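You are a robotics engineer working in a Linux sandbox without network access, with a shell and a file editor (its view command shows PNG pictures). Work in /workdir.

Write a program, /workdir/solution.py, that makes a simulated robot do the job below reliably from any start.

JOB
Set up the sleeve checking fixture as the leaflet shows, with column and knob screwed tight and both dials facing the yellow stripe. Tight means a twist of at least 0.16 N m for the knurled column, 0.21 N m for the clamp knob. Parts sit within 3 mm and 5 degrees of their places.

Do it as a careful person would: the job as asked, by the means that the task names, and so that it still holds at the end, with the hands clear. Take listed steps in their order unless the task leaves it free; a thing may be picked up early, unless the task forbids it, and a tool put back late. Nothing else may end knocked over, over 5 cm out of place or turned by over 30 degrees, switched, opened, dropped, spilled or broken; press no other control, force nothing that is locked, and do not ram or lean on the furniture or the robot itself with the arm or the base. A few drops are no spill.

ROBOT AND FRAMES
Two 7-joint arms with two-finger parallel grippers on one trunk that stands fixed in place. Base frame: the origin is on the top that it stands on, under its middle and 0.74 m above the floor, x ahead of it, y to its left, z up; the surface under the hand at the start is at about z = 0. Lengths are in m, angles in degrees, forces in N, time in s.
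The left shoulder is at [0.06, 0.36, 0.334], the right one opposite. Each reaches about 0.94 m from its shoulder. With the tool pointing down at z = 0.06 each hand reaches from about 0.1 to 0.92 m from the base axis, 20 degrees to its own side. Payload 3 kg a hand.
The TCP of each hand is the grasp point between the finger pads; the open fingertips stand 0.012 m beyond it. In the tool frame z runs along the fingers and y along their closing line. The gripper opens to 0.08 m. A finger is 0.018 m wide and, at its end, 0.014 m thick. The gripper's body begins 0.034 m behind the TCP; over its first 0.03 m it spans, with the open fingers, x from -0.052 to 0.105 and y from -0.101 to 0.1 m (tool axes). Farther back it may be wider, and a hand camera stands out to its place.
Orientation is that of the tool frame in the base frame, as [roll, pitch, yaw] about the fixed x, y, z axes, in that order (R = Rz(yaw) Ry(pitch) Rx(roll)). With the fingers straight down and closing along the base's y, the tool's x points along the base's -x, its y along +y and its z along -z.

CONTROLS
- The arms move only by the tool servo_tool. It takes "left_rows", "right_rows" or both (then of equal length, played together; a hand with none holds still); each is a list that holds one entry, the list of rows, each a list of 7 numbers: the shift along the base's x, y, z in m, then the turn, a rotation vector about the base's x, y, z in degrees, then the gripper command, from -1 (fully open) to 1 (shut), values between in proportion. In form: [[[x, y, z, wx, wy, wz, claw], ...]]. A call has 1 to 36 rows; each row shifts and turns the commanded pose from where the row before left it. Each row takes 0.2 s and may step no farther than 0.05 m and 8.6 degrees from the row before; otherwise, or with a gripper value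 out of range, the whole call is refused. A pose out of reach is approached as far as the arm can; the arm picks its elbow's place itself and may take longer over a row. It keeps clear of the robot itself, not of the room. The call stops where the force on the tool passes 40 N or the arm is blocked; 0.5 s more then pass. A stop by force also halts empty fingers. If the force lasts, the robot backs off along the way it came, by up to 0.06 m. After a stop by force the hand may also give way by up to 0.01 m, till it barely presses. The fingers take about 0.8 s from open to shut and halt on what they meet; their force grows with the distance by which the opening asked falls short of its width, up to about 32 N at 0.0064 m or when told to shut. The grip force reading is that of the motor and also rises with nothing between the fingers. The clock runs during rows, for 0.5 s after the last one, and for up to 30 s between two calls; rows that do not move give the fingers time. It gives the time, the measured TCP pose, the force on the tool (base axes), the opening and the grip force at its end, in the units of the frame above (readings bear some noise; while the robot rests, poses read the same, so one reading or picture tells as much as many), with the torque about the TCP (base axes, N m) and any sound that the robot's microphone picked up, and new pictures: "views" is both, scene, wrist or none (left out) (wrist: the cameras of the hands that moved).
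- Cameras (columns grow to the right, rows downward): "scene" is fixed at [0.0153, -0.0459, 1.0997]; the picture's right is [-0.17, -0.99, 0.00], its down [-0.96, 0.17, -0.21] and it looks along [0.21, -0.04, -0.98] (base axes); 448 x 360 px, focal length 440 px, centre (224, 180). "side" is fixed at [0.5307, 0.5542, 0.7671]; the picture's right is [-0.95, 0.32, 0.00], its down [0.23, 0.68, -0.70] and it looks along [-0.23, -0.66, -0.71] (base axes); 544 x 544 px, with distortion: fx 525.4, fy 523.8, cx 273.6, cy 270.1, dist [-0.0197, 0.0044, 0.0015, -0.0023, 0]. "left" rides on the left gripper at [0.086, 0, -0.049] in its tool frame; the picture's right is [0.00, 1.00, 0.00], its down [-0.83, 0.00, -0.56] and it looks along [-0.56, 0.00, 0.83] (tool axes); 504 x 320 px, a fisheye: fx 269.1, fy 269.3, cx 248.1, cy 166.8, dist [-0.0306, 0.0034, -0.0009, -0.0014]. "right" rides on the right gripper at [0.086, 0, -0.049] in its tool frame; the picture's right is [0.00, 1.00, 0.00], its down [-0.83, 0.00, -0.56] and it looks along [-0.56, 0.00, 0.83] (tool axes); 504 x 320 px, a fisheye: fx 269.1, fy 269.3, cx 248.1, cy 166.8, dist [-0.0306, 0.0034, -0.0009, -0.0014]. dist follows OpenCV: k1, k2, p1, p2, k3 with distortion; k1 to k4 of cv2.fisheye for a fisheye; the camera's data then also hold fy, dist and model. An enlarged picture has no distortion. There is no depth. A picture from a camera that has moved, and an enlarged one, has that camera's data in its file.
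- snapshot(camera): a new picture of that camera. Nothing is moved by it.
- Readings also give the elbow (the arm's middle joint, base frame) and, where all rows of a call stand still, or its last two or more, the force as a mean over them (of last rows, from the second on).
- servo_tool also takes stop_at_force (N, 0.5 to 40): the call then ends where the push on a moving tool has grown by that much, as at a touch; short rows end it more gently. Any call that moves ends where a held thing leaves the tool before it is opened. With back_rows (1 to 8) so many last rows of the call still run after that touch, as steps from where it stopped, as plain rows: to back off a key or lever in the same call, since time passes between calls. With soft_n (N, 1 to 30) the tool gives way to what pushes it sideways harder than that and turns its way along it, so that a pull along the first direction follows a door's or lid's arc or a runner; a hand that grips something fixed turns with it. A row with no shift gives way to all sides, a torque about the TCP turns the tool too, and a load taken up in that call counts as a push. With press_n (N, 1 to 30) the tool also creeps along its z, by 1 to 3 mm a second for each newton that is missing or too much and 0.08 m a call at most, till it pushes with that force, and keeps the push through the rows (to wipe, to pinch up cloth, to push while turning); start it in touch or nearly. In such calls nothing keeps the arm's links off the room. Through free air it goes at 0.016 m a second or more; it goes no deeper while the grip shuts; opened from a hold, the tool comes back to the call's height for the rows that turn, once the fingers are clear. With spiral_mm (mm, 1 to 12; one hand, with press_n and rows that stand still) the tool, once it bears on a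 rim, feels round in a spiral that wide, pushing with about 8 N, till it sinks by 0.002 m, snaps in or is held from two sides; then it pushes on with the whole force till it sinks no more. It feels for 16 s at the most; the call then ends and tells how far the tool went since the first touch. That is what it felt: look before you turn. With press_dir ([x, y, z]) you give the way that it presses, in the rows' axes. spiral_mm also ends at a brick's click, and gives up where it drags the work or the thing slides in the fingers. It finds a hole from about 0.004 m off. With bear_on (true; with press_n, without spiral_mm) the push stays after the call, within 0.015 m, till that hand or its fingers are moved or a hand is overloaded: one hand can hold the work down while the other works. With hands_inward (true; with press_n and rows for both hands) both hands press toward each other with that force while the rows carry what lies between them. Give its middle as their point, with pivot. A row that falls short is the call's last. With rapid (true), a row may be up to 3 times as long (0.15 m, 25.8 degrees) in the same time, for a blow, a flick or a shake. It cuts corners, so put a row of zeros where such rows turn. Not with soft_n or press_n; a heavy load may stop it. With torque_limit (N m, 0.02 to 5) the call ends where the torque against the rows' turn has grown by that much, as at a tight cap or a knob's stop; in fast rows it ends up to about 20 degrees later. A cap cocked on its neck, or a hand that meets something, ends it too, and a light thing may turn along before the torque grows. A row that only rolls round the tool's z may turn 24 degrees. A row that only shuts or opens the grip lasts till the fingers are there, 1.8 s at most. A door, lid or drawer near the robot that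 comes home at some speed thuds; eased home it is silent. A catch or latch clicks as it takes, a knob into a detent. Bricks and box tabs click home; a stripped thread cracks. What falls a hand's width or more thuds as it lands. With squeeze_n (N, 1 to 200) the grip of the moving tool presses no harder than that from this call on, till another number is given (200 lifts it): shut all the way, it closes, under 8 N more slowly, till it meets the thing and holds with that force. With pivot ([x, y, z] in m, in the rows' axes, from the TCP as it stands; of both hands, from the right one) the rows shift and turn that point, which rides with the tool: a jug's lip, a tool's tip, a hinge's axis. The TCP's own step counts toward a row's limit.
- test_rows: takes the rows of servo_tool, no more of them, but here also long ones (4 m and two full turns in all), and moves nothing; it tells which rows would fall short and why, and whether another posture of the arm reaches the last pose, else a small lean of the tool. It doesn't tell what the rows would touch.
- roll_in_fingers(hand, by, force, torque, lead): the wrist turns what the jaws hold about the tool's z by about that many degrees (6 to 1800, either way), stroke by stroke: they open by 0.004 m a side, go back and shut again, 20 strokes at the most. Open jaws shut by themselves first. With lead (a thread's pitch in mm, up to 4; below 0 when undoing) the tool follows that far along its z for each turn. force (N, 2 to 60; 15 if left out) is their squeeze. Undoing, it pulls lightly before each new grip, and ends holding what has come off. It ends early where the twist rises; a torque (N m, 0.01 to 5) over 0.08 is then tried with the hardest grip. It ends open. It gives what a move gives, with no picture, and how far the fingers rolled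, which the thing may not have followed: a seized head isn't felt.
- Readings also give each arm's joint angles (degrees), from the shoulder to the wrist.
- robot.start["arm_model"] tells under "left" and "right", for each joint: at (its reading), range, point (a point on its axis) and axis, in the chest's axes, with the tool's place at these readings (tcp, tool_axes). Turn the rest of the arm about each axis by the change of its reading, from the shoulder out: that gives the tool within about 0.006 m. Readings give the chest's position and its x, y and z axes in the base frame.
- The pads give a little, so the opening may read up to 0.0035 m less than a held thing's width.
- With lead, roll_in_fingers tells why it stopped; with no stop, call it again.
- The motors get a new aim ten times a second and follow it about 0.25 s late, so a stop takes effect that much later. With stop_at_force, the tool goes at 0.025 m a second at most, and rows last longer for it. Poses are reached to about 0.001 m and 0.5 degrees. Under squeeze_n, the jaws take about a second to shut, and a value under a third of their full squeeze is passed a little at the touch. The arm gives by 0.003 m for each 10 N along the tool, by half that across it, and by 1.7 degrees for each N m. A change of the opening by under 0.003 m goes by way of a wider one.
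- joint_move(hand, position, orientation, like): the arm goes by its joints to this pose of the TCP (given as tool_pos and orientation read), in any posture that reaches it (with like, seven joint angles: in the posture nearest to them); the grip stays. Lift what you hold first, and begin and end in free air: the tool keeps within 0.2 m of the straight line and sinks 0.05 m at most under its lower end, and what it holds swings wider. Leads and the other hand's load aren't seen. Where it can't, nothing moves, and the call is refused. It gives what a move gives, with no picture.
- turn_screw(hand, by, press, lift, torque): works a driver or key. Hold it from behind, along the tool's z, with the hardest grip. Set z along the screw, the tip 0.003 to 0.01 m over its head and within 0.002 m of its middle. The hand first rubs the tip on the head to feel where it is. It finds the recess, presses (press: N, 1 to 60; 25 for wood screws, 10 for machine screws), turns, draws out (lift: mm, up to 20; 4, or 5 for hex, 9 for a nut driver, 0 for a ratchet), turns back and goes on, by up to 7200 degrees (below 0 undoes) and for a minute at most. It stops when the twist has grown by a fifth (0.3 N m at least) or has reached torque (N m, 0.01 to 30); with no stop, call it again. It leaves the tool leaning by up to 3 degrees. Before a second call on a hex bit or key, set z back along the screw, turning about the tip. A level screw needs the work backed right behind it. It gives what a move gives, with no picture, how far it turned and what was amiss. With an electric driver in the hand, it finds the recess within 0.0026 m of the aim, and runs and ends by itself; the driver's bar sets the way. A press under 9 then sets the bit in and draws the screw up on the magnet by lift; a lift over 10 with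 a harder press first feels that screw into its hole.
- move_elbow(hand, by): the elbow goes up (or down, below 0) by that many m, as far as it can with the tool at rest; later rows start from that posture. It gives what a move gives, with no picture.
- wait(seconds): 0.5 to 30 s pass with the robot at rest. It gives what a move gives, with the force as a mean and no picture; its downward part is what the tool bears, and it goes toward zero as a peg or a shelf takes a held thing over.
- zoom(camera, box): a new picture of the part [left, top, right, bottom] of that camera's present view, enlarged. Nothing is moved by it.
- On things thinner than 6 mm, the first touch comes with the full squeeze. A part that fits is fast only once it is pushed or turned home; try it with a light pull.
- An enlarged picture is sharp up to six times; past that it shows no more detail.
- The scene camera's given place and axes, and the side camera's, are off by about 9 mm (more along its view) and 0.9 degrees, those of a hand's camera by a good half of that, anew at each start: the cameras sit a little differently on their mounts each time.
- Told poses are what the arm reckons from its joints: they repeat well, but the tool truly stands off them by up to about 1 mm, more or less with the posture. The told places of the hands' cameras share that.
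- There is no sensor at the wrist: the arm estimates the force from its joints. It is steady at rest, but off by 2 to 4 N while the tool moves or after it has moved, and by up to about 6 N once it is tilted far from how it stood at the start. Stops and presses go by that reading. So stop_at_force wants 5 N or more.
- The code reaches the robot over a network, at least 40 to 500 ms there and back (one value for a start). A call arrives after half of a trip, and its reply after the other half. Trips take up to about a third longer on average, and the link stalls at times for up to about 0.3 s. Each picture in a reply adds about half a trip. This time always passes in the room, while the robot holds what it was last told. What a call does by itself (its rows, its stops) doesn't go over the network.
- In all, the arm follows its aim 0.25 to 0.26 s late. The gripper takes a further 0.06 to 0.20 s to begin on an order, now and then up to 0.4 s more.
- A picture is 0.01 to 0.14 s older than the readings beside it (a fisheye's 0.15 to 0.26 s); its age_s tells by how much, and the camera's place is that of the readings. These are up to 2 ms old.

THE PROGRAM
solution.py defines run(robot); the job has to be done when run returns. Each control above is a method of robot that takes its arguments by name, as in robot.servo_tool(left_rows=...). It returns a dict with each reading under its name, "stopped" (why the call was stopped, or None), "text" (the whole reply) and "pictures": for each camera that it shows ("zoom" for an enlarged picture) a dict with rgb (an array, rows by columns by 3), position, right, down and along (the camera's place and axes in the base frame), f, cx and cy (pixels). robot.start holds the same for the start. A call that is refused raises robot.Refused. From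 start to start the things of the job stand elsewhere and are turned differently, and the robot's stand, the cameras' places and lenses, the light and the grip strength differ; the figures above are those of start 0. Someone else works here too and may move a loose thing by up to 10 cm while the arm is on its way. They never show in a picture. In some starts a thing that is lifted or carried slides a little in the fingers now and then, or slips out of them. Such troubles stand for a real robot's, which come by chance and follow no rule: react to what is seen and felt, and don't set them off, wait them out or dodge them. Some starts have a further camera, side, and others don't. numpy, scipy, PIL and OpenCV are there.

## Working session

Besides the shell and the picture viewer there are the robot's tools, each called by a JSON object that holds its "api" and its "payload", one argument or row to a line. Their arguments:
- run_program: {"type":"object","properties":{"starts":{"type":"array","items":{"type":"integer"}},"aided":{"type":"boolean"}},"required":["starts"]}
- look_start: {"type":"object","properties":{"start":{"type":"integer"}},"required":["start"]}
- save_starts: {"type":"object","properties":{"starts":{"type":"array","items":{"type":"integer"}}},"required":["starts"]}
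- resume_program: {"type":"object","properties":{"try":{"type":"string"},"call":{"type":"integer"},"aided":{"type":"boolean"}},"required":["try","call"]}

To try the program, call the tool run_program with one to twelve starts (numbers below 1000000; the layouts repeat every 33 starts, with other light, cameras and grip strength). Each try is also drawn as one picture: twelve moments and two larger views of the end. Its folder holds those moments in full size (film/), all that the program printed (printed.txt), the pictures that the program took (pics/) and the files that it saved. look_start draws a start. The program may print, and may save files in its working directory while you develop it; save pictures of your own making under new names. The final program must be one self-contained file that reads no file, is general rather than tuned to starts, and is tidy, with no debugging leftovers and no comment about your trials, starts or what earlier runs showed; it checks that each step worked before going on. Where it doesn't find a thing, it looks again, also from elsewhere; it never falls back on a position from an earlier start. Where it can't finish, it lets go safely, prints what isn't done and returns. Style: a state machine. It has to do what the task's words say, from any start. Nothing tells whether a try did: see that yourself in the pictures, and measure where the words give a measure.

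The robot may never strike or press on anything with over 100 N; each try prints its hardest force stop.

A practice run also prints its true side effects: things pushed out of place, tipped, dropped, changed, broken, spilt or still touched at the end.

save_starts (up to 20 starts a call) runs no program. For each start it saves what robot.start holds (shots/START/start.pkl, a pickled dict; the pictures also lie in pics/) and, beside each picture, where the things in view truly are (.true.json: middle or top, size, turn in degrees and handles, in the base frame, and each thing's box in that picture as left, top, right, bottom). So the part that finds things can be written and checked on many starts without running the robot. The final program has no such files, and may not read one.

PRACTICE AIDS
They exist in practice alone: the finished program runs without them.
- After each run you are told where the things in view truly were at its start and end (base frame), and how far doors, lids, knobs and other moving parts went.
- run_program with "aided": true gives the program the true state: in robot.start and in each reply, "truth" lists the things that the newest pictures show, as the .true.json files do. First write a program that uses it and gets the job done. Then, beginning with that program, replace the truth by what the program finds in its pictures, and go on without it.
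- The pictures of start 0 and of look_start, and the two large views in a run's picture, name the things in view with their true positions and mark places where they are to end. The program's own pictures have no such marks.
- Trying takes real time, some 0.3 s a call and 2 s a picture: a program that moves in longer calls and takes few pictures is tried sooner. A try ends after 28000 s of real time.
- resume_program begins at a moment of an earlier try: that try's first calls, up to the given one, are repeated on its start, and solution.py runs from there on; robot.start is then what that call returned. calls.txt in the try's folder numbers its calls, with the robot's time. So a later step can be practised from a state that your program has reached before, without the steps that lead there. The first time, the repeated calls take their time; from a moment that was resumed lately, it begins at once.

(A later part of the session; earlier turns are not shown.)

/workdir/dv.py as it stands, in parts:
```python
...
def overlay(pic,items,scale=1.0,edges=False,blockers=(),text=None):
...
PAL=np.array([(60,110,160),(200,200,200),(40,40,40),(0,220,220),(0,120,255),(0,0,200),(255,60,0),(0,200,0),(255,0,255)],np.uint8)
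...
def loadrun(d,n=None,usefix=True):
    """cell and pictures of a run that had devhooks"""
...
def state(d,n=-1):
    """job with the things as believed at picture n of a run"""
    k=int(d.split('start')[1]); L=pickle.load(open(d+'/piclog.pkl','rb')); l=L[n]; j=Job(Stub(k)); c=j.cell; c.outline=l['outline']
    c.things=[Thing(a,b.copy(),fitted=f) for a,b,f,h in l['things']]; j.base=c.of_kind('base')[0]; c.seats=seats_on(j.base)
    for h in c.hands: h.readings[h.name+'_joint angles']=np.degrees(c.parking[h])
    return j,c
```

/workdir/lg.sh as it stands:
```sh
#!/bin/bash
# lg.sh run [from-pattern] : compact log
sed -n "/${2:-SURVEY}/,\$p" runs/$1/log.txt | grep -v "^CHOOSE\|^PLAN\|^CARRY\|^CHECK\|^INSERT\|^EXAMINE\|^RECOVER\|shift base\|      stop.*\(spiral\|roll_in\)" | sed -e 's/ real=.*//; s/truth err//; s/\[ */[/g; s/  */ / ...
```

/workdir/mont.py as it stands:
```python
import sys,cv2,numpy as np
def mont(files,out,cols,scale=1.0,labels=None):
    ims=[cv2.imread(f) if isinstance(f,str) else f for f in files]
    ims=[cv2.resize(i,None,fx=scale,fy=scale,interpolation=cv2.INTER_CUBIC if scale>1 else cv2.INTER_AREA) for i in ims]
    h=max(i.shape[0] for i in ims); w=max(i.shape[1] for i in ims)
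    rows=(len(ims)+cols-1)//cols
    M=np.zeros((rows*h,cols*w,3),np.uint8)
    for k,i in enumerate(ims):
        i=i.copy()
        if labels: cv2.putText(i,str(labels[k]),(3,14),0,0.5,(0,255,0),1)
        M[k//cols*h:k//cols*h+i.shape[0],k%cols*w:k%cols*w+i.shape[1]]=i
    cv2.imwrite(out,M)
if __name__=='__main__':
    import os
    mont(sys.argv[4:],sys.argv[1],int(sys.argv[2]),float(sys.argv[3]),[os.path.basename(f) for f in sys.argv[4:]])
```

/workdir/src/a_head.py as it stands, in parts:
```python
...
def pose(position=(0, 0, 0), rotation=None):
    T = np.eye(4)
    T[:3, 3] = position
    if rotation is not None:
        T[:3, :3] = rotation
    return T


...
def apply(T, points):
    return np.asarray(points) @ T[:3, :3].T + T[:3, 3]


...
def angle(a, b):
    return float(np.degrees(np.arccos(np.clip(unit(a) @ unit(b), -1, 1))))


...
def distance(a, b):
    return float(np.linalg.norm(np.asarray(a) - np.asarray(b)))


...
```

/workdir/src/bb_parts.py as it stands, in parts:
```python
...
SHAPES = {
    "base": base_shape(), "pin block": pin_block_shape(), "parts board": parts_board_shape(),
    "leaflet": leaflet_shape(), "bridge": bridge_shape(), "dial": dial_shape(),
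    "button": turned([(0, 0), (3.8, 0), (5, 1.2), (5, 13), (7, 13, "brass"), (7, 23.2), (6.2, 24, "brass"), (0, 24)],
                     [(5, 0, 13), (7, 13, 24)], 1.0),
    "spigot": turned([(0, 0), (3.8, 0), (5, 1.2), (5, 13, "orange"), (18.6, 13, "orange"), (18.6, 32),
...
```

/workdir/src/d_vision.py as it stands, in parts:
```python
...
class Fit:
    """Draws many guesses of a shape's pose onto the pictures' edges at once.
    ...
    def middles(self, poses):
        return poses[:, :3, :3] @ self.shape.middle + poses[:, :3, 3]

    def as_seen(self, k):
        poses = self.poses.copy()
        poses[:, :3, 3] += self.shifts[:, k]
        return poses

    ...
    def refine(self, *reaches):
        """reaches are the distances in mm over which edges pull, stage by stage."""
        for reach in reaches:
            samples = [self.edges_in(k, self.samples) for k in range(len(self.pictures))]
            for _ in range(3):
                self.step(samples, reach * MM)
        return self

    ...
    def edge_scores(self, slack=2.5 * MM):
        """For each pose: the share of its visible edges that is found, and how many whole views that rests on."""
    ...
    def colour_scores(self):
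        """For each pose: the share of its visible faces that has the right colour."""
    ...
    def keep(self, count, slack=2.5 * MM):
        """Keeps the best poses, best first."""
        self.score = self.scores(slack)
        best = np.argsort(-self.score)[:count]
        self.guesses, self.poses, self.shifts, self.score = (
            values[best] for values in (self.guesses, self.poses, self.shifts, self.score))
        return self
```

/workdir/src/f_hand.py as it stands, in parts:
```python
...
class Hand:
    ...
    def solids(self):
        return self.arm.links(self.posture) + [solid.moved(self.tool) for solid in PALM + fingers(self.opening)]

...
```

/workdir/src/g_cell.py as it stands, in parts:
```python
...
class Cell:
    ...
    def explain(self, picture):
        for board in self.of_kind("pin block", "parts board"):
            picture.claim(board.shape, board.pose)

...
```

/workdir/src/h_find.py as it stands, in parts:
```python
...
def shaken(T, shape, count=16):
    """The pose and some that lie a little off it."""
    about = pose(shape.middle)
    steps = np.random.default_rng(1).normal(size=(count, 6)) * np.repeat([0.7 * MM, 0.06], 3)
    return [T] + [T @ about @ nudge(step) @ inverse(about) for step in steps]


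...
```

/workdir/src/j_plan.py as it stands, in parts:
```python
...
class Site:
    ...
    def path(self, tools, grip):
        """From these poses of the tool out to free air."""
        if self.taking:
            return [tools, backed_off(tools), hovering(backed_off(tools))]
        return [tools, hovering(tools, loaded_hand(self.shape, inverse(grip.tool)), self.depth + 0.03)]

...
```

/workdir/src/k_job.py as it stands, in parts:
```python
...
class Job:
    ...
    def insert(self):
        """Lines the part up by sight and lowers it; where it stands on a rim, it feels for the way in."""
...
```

{"api": "run_program", "payload": {
  "starts": [0,4,6,12],
  "aided": true
}}

```text
start 0: the program ran to its end; ended at 2559 s after 1558 calls; force stops 0; side effects: none; picture: runs/021_start0/film.png
truly, at the start (base frame, m): rest button middle [0.171, -0.06, 0.012], turned -28.0 degrees; rest button middle [0.483, 0.202, 0.012], turned 168.0 degrees; rest button middle [0.565, 0.208, 0.012], turned -107.0 degrees; centring spigot middle [0.187, -0.004, 0.017], turned -80.0 degrees; guide pillar middle [0.308, 0.283, 0.05], turned -97.0 degrees; master sleeve middle [0.067, -0.219, 0.015], turned 56.0 degrees; gauge bridge middle [0.227, -0.458, 0.017], turned -139.0 degrees; thick washer middle [0.453, -0.473, 0.012], turned -103.0 degrees; stem bush middle [0.461, 0.078, 0.01], turned -121.0 degrees; dial gauge middle [0.196, -0.144, 0.009], turned 12.0 degrees; stem bush middle [0.231, -0.071, 0.01], turned -106.0 degrees; dial gauge middle [0.405, -0.554, 0.009], turned -85.0 degrees; knurled column middle [0.24, -0.213, 0.045], turned -146.0 degrees; clamp knob middle [0.565, -0.294, 0.01], turned -63.0 degrees; fixture leaflet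 middle [0.611, -0.036, 0.133], turned -90.0 degrees; gauge parts board middle [0.345, -0.375, 0.024], turned -90.0 degrees
truly, at the end (base frame, m): rest button middle [0.312, -0.08, 0.021], turned 62.0 degrees; rest button middle [0.354, -0.056, 0.021], turned -27.0 degrees; rest button middle [0.354, -0.104, 0.021], turned 59.0 degrees; centring spigot middle [0.34, -0.08, 0.026], turned 40.0 degrees; guide pillar middle [0.34, -0.156, 0.053], turned -159.0 degrees; master sleeve middle [0.34, -0.08, 0.048], turned -169.0 degrees; gauge bridge middle [0.34, -0.08, 0.086], turned 90.0 degrees; thick washer middle [0.34, -0.004, 0.096], turned -27.0 degrees; stem bush middle [0.461, 0.078, 0.01], turned -121.0 degrees; dial gauge middle [0.196, -0.144, 0.009], turned 12.0 degrees; stem bush middle [0.231, -0.071, 0.01], turned -106.0 degrees; dial gauge middle [0.405, -0.554, 0.009], turned -85.0 degrees; knurled column middle [0.34, -0.004, 0.067], turned 169.0 degrees; clamp knob middle [0.57, -0.409, 0.01], turned -27.0 degrees
Not done: knob, bush, bush, dial, dial (the bridge slipped out of the fingers).

start 4: the program ran to its end; ended at 6213 s after 1266 calls; force stops 0; side effects: none; picture: runs/021_start4/film.png
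truly, at the start (base frame, m): rest button middle [0.476, 0.204, 0.012], turned 136.0 degrees; rest button middle [0.45, 0.052, 0.012], turned -84.0 degrees; rest button middle [0.119, 0.254, 0.012], turned 59.0 degrees; centring spigot middle [0.477, -0.123, 0.017], turned -147.0 degrees; guide pillar middle [0.325, 0.183, 0.05], turned -98.0 degrees; master sleeve middle [0.543, -0.44, 0.015], turned -95.0 degrees; gauge bridge middle [0.185, -0.207, 0.01], turned -61.0 degrees; thick washer middle [0.315, -0.257, 0.01], turned 54.0 degrees; stem bush middle [0.492, 0.253, 0.01], turned -86.0 degrees; dial gauge middle [0.375, -0.405, 0.017], turned -161.0 degrees; stem bush middle [0.215, -0.019, 0.01], turned 169.0 degrees; dial gauge middle [0.272, -0.494, 0.017], turned 7.0 degrees; knurled column middle [0.173, -0.583, 0.045], turned 65.0 degrees; clamp knob middle [0.422, -0.311, 0.018], turned -71.0 degrees; fixture leaflet middle [0.614, -0.13, 0.133], turned -90.0 degrees; gauge parts board middle [0.327, -0.414, 0.024], turned -91.0 degrees
truly, at the end (base frame, m): rest button middle [0.354, -0.105, 0.021], turned 91.0 degrees; rest button middle [0.312, -0.13, 0.021], turned 51.0 degrees; rest button middle [0.354, -0.154, 0.021], turned 152.0 degrees; centring spigot middle [0.34, -0.13, 0.026], turned -11.0 degrees; guide pillar middle [0.34, -0.206, 0.053], turned -50.0 degrees; master sleeve middle [0.34, -0.13, 0.048], turned 86.0 degrees; gauge bridge middle [0.34, -0.13, 0.086], turned 90.0 degrees; thick washer middle [0.315, -0.257, 0.01], turned 54.0 degrees; stem bush middle [0.492, 0.253, 0.01], turned -86.0 degrees; dial gauge middle [0.375, -0.405, 0.017], turned -161.0 degrees; stem bush middle [0.215, -0.019, 0.01], turned 169.0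 degrees; dial gauge middle [0.272, -0.494, 0.017], turned 7.0 degrees; knurled column middle [0.34, -0.054, 0.067], turned 31.0 degrees; clamp knob middle [0.422, -0.311, 0.018], turned -71.0 degrees; gauge parts board middle [0.327, -0.414, 0.024], turned -91.0 degrees
Not done: washer, knob, bush, bush, dial, dial (there is no way to grip the washer).

start 6: the program ran to its end; ended at 2152 s after 764 calls; force stops 0; side effects: none; picture: runs/021_start6/film.png
truly, at the start (base frame, m): rest button middle [0.204, 0.296, 0.012], turned -120.0 degrees; rest button middle [0.233, 0.385, 0.012], turned 101.0 degrees; rest button middle [0.254, 0.034, 0.012], turned -80.0 degrees; centring spigot middle [0.315, 0.5, 0.019], turned -180.0 degrees; guide pillar middle [0.397, 0.418, 0.05], turned -90.0 degrees; master sleeve middle [0.382, -0.117, 0.02], turned 43.0 degrees; gauge bridge middle [0.422, -0.358, 0.014], turned -35.0 degrees; thick washer middle [0.3, -0.186, 0.012], turned 60.0 degrees; stem bush middle [0.459, 0.111, 0.01], turned 112.0 degrees; dial gauge middle [0.455, -0.084, 0.009], turned -50.0 degrees; stem bush middle [0.427, 0.217, 0.01], turned 66.0 degrees; dial gauge middle [0.396, -0.246, 0.017], turned -40.0 degrees; knurled column middle [0.198, -0.037, 0.045], turned 95.0 degrees; clamp knob middle [0.099, -0.215, 0.01], turned 107.0 degrees; pin block middle [0.392, 0.368, 0.01], turned -90.0 degrees; fixture leaflet middle [0.614, 0.07, 0.133], turned -90.0 degrees
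truly, at the end (base frame, m): rest button middle [0.354, 0.094, 0.021], turned -15.0 degrees; rest button middle [0.354, 0.046, 0.021], turned 176.0 degrees; rest button middle [0.312, 0.07, 0.021], turned 26.0 degrees; centring spigot middle [0.34, 0.07, 0.026], turned -22.0 degrees; guide pillar middle [0.34, -0.006, 0.053], turned 14.0 degrees; master sleeve middle [0.341, 0.07, 0.048], turned -73.0 degrees; gauge bridge middle [0.34, 0.07, 0.086], turned 90.0 degrees; thick washer middle [0.34, 0.146, 0.096], turned -31.0 degrees; stem bush middle [0.341, 0.096, 0.091], turned -38.0 degrees; dial gauge middle [0.341, 0.096, 0.11], turned -135.0 degrees; stem bush middle [0.34, 0.043, 0.091], turned -114.0 degrees; dial gauge middle [0.396, -0.246, 0.017], turned -40.0 degrees; knurled column middle [0.34, 0.146, 0.067], turned 171.0 degrees; clamp knob middle [0.34, 0.146, 0.11], turned -42.0 degrees
Not done: dial (there is no way to grip the dial).

start 12: the program ran to its end; ended at 1911 s after 974 calls; force stops 0; side effects: none; picture: runs/021_start12/film.png
truly, at the start (base frame, m): rest button middle [0.469, 0.064, 0.012], turned 95.0 degrees; rest button middle [0.211, 0.245, 0.012], turned -78.0 degrees; rest button middle [0.429, -0.112, 0.012], turned -157.0 degrees; centring spigot middle [0.548, 0.241, 0.017], turned 67.0 degrees; guide pillar middle [0.345, 0.25, 0.05], turned -90.0 degrees; master sleeve middle [0.452, -0.211, 0.015], turned 156.0 degrees; gauge bridge middle [0.19, -0.183, 0.006], turned -132.0 degrees; thick washer middle [0.473, -0.442, 0.009], turned -53.0 degrees; stem bush middle [0.224, 0.14, 0.01], turned -88.0 degrees; dial gauge middle [0.412, -0.465, 0.024], turned -97.0 degrees; stem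 bush middle [0.241, -0.05, 0.01], turned -32.0 degrees; dial gauge middle [0.276, -0.542, 0.009], turned -21.0 degrees; knurled column middle [0.19, 0.036, 0.045], turned 1.0 degrees; clamp knob middle [0.329, -0.369, 0.018], turned 135.0 degrees; fixture leaflet middle [0.602, -0.133, 0.133], turned -90.0 degrees; pin block middle [0.34, 0.2, 0.01], turned -90.0 degrees
truly, at the end (base frame, m): rest button middle [0.354, -0.056, 0.021], turned 80.0 degrees; rest button middle [0.354, -0.104, 0.021], turned 12.0 degrees; rest button middle [0.312, -0.08, 0.021], turned -7.0 degrees; centring spigot middle [0.34, -0.08, 0.026], turned -142.0 degrees; guide pillar middle [0.34, -0.156, 0.053], turned 135.0 degrees; master sleeve middle [0.341, -0.08, 0.048], turned 36.0 degrees; gauge bridge middle [0.34, -0.08, 0.086], turned -90.0 degrees; thick washer middle [0.34, -0.004, 0.096], turned -45.0 degrees; stem bush middle [0.34, -0.106, 0.091], turned -115.0 degrees; dial gauge middle [0.412, -0.465, 0.024], turned -97.0 degrees; stem bush middle [0.34, -0.053, 0.091], turned -152.0 degrees; dial gauge middle [0.34, -0.053, 0.11], turned -44.0 degrees; knurled column middle [0.34, -0.004, 0.067], turned -10.0 degrees; clamp knob middle [0.34, -0.004, 0.11], turned -11.0 degrees
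Not done: dial (no dial was found).
```

```bash
cd /workdir; tail -qn1 runs/021_start*/log.txt; ./lg.sh 021_start0 "TAKE column" 200 | grep -v "hold\|shift\|closed" | head -60
```

```text
END 1331
END 1048
END 2524
END 1057
TAKE column t=556
 plan left tilt 0 cost 1.4 open 8.0 to_seat True pad [0. 0. 60.3] leave [0.34 -0.0033 0.0823]
 down 6.8 drop -0.0 True [0.2 0.8] [0.8 0. -3. ]
SCREW column t=588
 roll 6.0 2.4 [0.06, 0.0, -0.07] None {'fingers rolled': 720.0, 'strokes': 5}
 seated column [0.1 0. 3.1] 0.3 0.59 [0.87] [86] | [0.2 1.3 3.3] tilt 0 yaw 170.0
 roll 2.5 0.4 [-0.05, 0.12, 0.08] None {'fingers rolled': 720.0, 'strokes': 5}
 seated column [-0. -0. -0.] 0.4 0.63 [0.87] [87] | [0. 0.7 2.6] tilt 0 yaw 179.0
 roll 1.1 0.4 [-0.07, 0.11, -0.16] the twist at the wrist rose to the torque asked for {'fingers rolled': 2.0, 'strokes': 2}
 seated column [0.1 0.1 0.3] 0.5 0.62 [0.87] [88] | [0. 0.7 -0.5] tilt 0 yaw 170.0
 roll 1.4 0.4 [0.03, -0.04, -0.02] the twist at the wrist rose to the torque asked for {'fingers rolled': 2.0, 'strokes': 2}
 seated column [0.1 0.1 0.3] 0.5 0.62 [0.87] [89] | [0. 0.7 -0.2] tilt 0 yaw 169.0
 seated column [0.1 -0.1 -0.1] 0.5 0.58 [1.] [90] | [0. 0.7 -0.2] tilt 0 yaw 169.0
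 examine pillar 0.71 [0.308 0.283 0.05 ] -> [0.3082 0.2833 0.0497] tilt 0 [91, 92] False | [0.2 0.3 -0.3] tilt 0 yaw -97.0
TAKE pillar t=738
 plan right tilt 0 cost 2.5 open 8.0 to_seat True pad [0. 0. 65.] leave [0.3404 -0.1553 0.074 ]
 down 0.5 drop 0.0 True [0.1 -0.4] [1.5 1.3 -0.9]
 seated pillar [0. 0.1 -0.2] 0.3 0.64 [1.] [96] | [0.2 0.2 0.5] tilt 0 yaw -159.0
 examine sleeve 0.65 [0.068 -0.219 0.015] -> [0.0666 -0.219 0.0128] tilt 1 [97, 98] False | [-0.4 0. -2.2] tilt 0 yaw 56.0
TAKE sleeve t=801
 plan right tilt 52 cost 11.3 open 8.0 to_seat True pad [-11.8 0. 15.7] leave [0.3453 -0.0793 0.052 ]
 down 14.4 drop 0.0 True [-0.1 -0.2] [-1.1 2.6 -4.5]
 spiral 3.5 [-2.4 -0.8] it sank and bears again, or is held from two sides; the commanded pose is now t
 seated sleeve [-0.2 -0.4 -0.4] 0.1 0.55 [1.] [103] | [-2.3 -0.1 3.5] tilt 0 yaw -169.0
 examine bridge 0.82 [0.227 -0.458 0.016] -> [0.2267 -0.4576 0.016 ] tilt 8 [104, 105] False | [-0.3 0.4 -1. ] tilt 8 yaw -139.0
TAKE bridge t=864
 plan left tilt 30 cost 15.8 open 8.0 to_seat True pad [45.5 -0. 39.7] leave [0.3403 -0.1386 0.0916]
 exc left servo_tool the bridge slipped out of the fingers
 !! TAKE the bridge slipped out of the fingers
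SEARCH bridge t=893
 candidate bridge 0.79 [0.235 -0.454 0.016] | [0.6 -1. -2.4] tilt 8 yaw -138.0
 examine bridge 0.84 [0.235 -0.454 0.016] -> [0.2336 -0.453 0.0174] tilt 8 [108, 109] False | [-0.4 0. -0.6] tilt 8 yaw -138.0
 examine bridge 0.83 [0.234 -0.453 0.017] -> [0.2334 -0.453 0.0171] tilt 7 [110, 111] False | [-0.6 0. -0.9] tilt 8 yaw -138.0
TAKE bridge t=925
 plan left tilt 38 cost 13.9 open 8.0 to_seat True pad [3.3 -0. 22.3] leave [0.3402 -0.0957 0.0956]
 down 0.3 drop -0.0 False [-0.3 0.1] [1.4 0.5 2.1]
 seated bridge [0.2 -0.1 -0.1] 0.1 0.78 [0.96] [115] | [-0.1 0.8 0.3] tilt 0 yaw 90.0
 examine washer 0.73 [0.453 -0.473 0.012] -> [0.4535 -0.4728 0.0111] tilt 180 [116, 117] False | [0.5 0.2 -0.9] tilt 0 yaw -103.0
TAKE washer t=987
 plan right tilt 0 cost 1.7 open 8.0 to_seat True pad [0. 0. 14.1] leave [0.34 -0.0033 0.1061]
 down 18.1 drop 0.0 True [0.7 0.5] [-0.3 2.6 0. ]
 spiral -0.6 [-1.2 -0.6] it sank and bears again, or is held from two sides; the commanded pose is now t
 seated washer [0.1 -0.3 0.1] 0.2 0.71 [0.9] [121] | [-1. -0.2 -0.6] tilt 0 yaw -27.0
SEARCH washer t=1026
 candidate knob 0.6 [0.574 -0.414 0.021] | [3.9 -4.8 11.4] tilt 0 yaw -27.0
 examine knob 0.35 [0.574 -0.414 0.021] -> [0.5692 -0.4096 0.0116] tilt 3 [127, 128] False | [-0.8 -0.6 1.6] tilt 0 yaw -27.0
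 candidate knob 0.68 [0.566 -0.41 0.023] | [-4. -1.5 12.9] tilt 0 yaw -27.0
 examine knob 0.36 [0.566 -0.41 0.023] -> [0.5693 -0.4093 0.011 ] tilt 2 [130, 131] False | [-0.7 -0.3 1. ] tilt 0 yaw -27.0
 exc right joint_move it found no way there; nothing moved
 exc right joint_move it found no way there; nothing moved
 exc right joint_move it found no way there; nothing moved
 exc right joint_move it found no way there; nothing moved
 candidate knob 0.32 [0.568 -0.412 0.02 ] | [-2. -2.6 9.9] tilt 0 yaw -27.0
 examine knob 0.62 [0.568 -0.412 0.02 ] -> [0.5692 -0.4092 0.011 ] tilt 2 [137, 138] False | [-0.8 -0.2 1. ] tilt 0 yaw -27.0
 examine knob 0.36 [0.57 -0.409 0.01 ] -> [0.5681 -0.4121 0.0115] tilt 82 [139, 140] False | [-1.9 -3.1 1.5] tilt 0 yaw -27.0
 candidate knob 0.66 [0.571 -0.411 0.019] | [1. -2.3 8.7] tilt 0 yaw -27.0
 examine knob 0.36 [0.571 -0.411 0.019] -> [0.5692 -0.4096 0.0114] tilt 2 [142, 143] False | [-0.8 -0.6 1.4] tilt 0 yaw -27.0
SEARCH knob t=1141
 candidate knob 0.81 [0.57 -0.409 0.018] | [0.3 -0.3 8.2] tilt 0 yaw -27.0
 examine knob 0.34 [0.57 -0.409 0.018] -> [0.5693 -0.4098 0.0109] tilt 1 [145, 146] False | [-0.7 -0.8 0.9] tilt 0 yaw -27.0
```

```bash
cd /workdir && cat >> dv.py <<'E'

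def show(d,ns,kind,T,out='/workdir/tmp/o.png',scale=1.0,refine=True,cols=True):
    c,pics=loadrun(d,ns); j,cc=state(d,ns[0]); bl=[s for t in cc.things if distance(t.middle,apply(T,SHAPES[kind].middle))>0.012 for s in t.solids()]
    for p in pics: cc.explain(p)
    f=Fit(SHAPES[kind],shaken(T,SHAPES[kind]),pics,bl,samples=300)
    if refine: f.refine(2,1,.5)
    f.keep(1); print(kind,'edge',f.edge_scores(),'colour',f.colour_scores().round(2),f.middles(f.poses)[0].round(4),'tilt',round(angle(f.poses[0][:3,2],Z)))
    ims=[overlay(p,[(SHAPES[kind],f.as_seen(k)[0])],scale,edges=not cols,blockers=bl) for k,p in enumerate(pics)]
    rows=[np.hstack(ims)]+([np.hstack([cv2.resize(PAL[p.colours],None,fx=scale,fy=scale,interpolation=0) for p in pics])] if cols else [])
    cv2.imwrite(out,np.vstack(rows)); return f,pics
E
cat > tmp/v1.py <<'E'
import sys; sys.path.insert(0,'/workdir')
from dv import *
f,pics=show('runs/021_start0',[127,128,137],'knob',pose((0.5695,-0.4093,0)),cols=False)
for p in pics: 
    g=Fit(SHAPES['knob'],f.poses,[p],samples=300).refine(1,.5); print(g.edge_scores(),g.colour_scores())
E
timeout 100 python3 tmp/v1.py
```

```text
knob edge (array([0.48095987]), array([3.])) colour [0.75] [ 0.5695 -0.4095  0.0109] tilt 2
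(array([0.53433385]), array([1.])) [0.95776495]
(array([0.23618519]), array([1.])) [0.2543935]
(array([0.5670286]), array([1.])) [1.]
```

View /workdir/tmp/o.png

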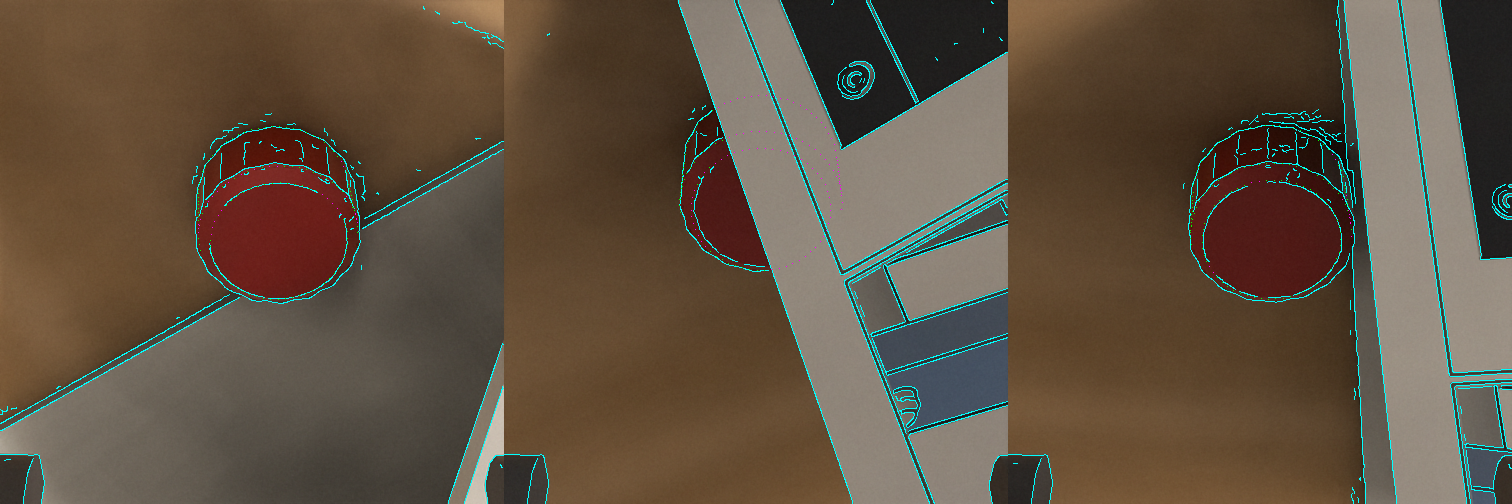

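View /workdir/runs/021_start0/film.png

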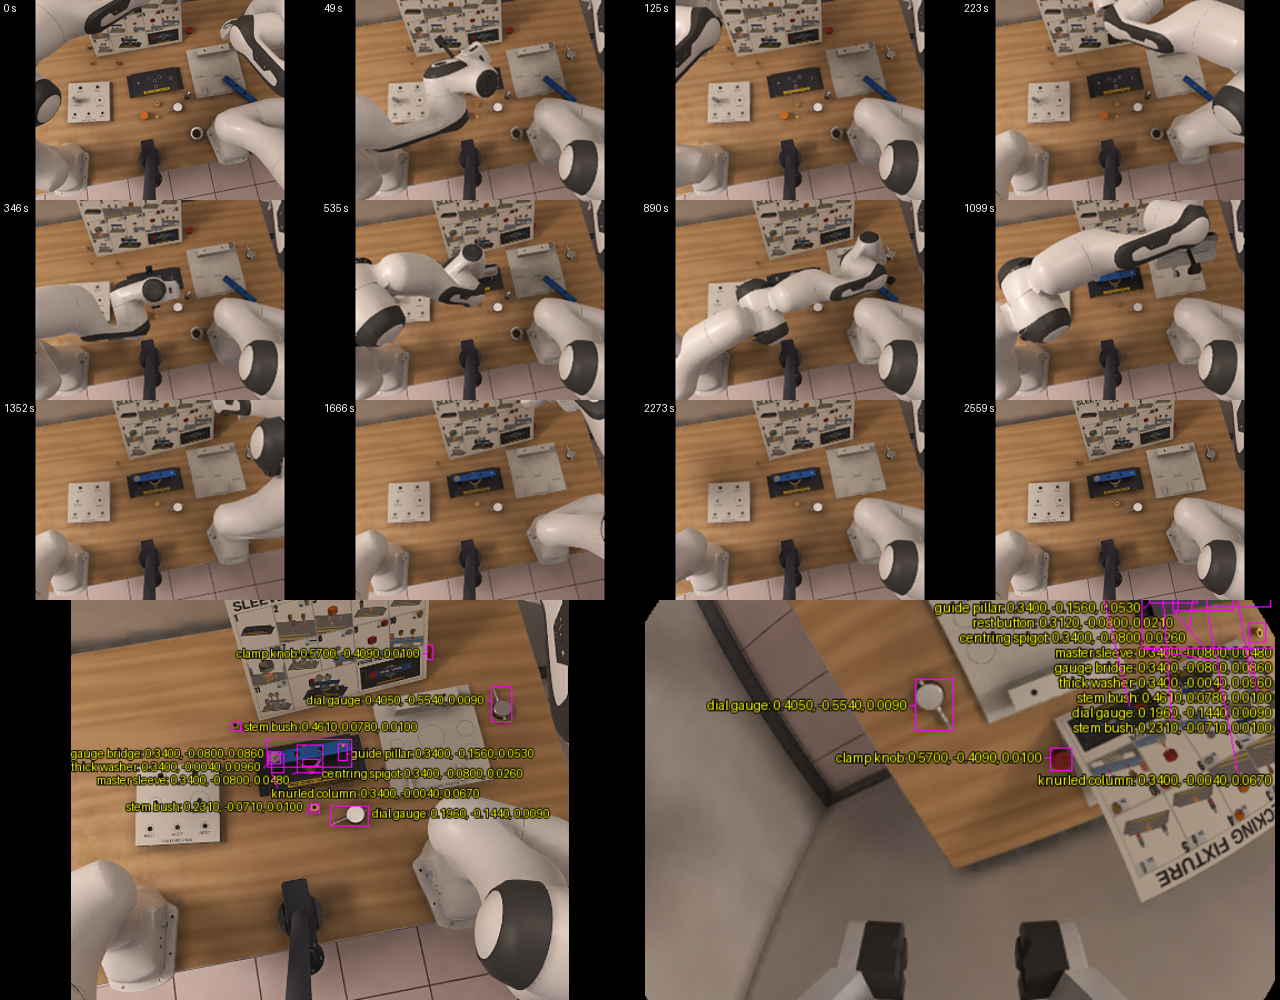

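```bash
cd /workdir && ./lg.sh 021_start0 SURVEY 150 | grep -i "large\|knob\|exc\|stop\|!!" | head -12
```

```text
 exc right joint_move it found no way there; nothing moved
large [('base', [0.3402, -0.0793, 0.0]), ('parts board', [0.346, -0.3754, -0.0]), ('pin block', [0.2968, 0.2351, 0.0]), ('leaflet', [0.6114, -0.116, 0
 exc left servo_tool the bridge slipped out of the fingers
 !! TAKE the bridge slipped out of the fingers
 candidate knob 0.6 [0.574 -0.414 0.021] | [3.9 -4.8 11.4] tilt 0 yaw -27.0
 examine knob 0.35 [0.574 -0.414 0.021] -> [0.5692 -0.4096 0.0116] tilt 3 [127, 128] False | [-0.8 -0.6 1.6] tilt 0 yaw -27.0
 candidate knob 0.68 [0.566 -0.41 0.023] | [-4. -1.5 12.9] tilt 0 yaw -27.0
 examine knob 0.36 [0.566 -0.41 0.023] -> [0.5693 -0.4093 0.011 ] tilt 2 [130, 131] False | [-0.7 -0.3 1. ] tilt 0 yaw -27.0
 exc right joint_move it found no way there; nothing moved
 exc right joint_move it found no way there; nothing moved
 exc right joint_move it found no way there; nothing moved
 exc right joint_move it found no way there; nothing moved
```

```bash
cd /workdir; ls; wc -l src/*.py
```

```text
__pycache__
bak
build.sh
devhooks.py
devlib.py
dv.py
ed.py
exp.py
fake.py
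lg.sh
mont.py
old
pics
runs
shots
solution.py
src
start0
t1.py
t2.py
t3.py
t4.py
tmp
    94 src/a_head.py
   204 src/b_shapes.py
    99 src/bb_parts.py
   120 src/c_arm.py
   293 src/d_vision.py
   180 src/f_hand.py
   198 src/g_cell.py
   306 src/h_find.py
   124 src/i_survey.py
   289 src/j_plan.py
   432 src/k_job.py
  2339 total
```

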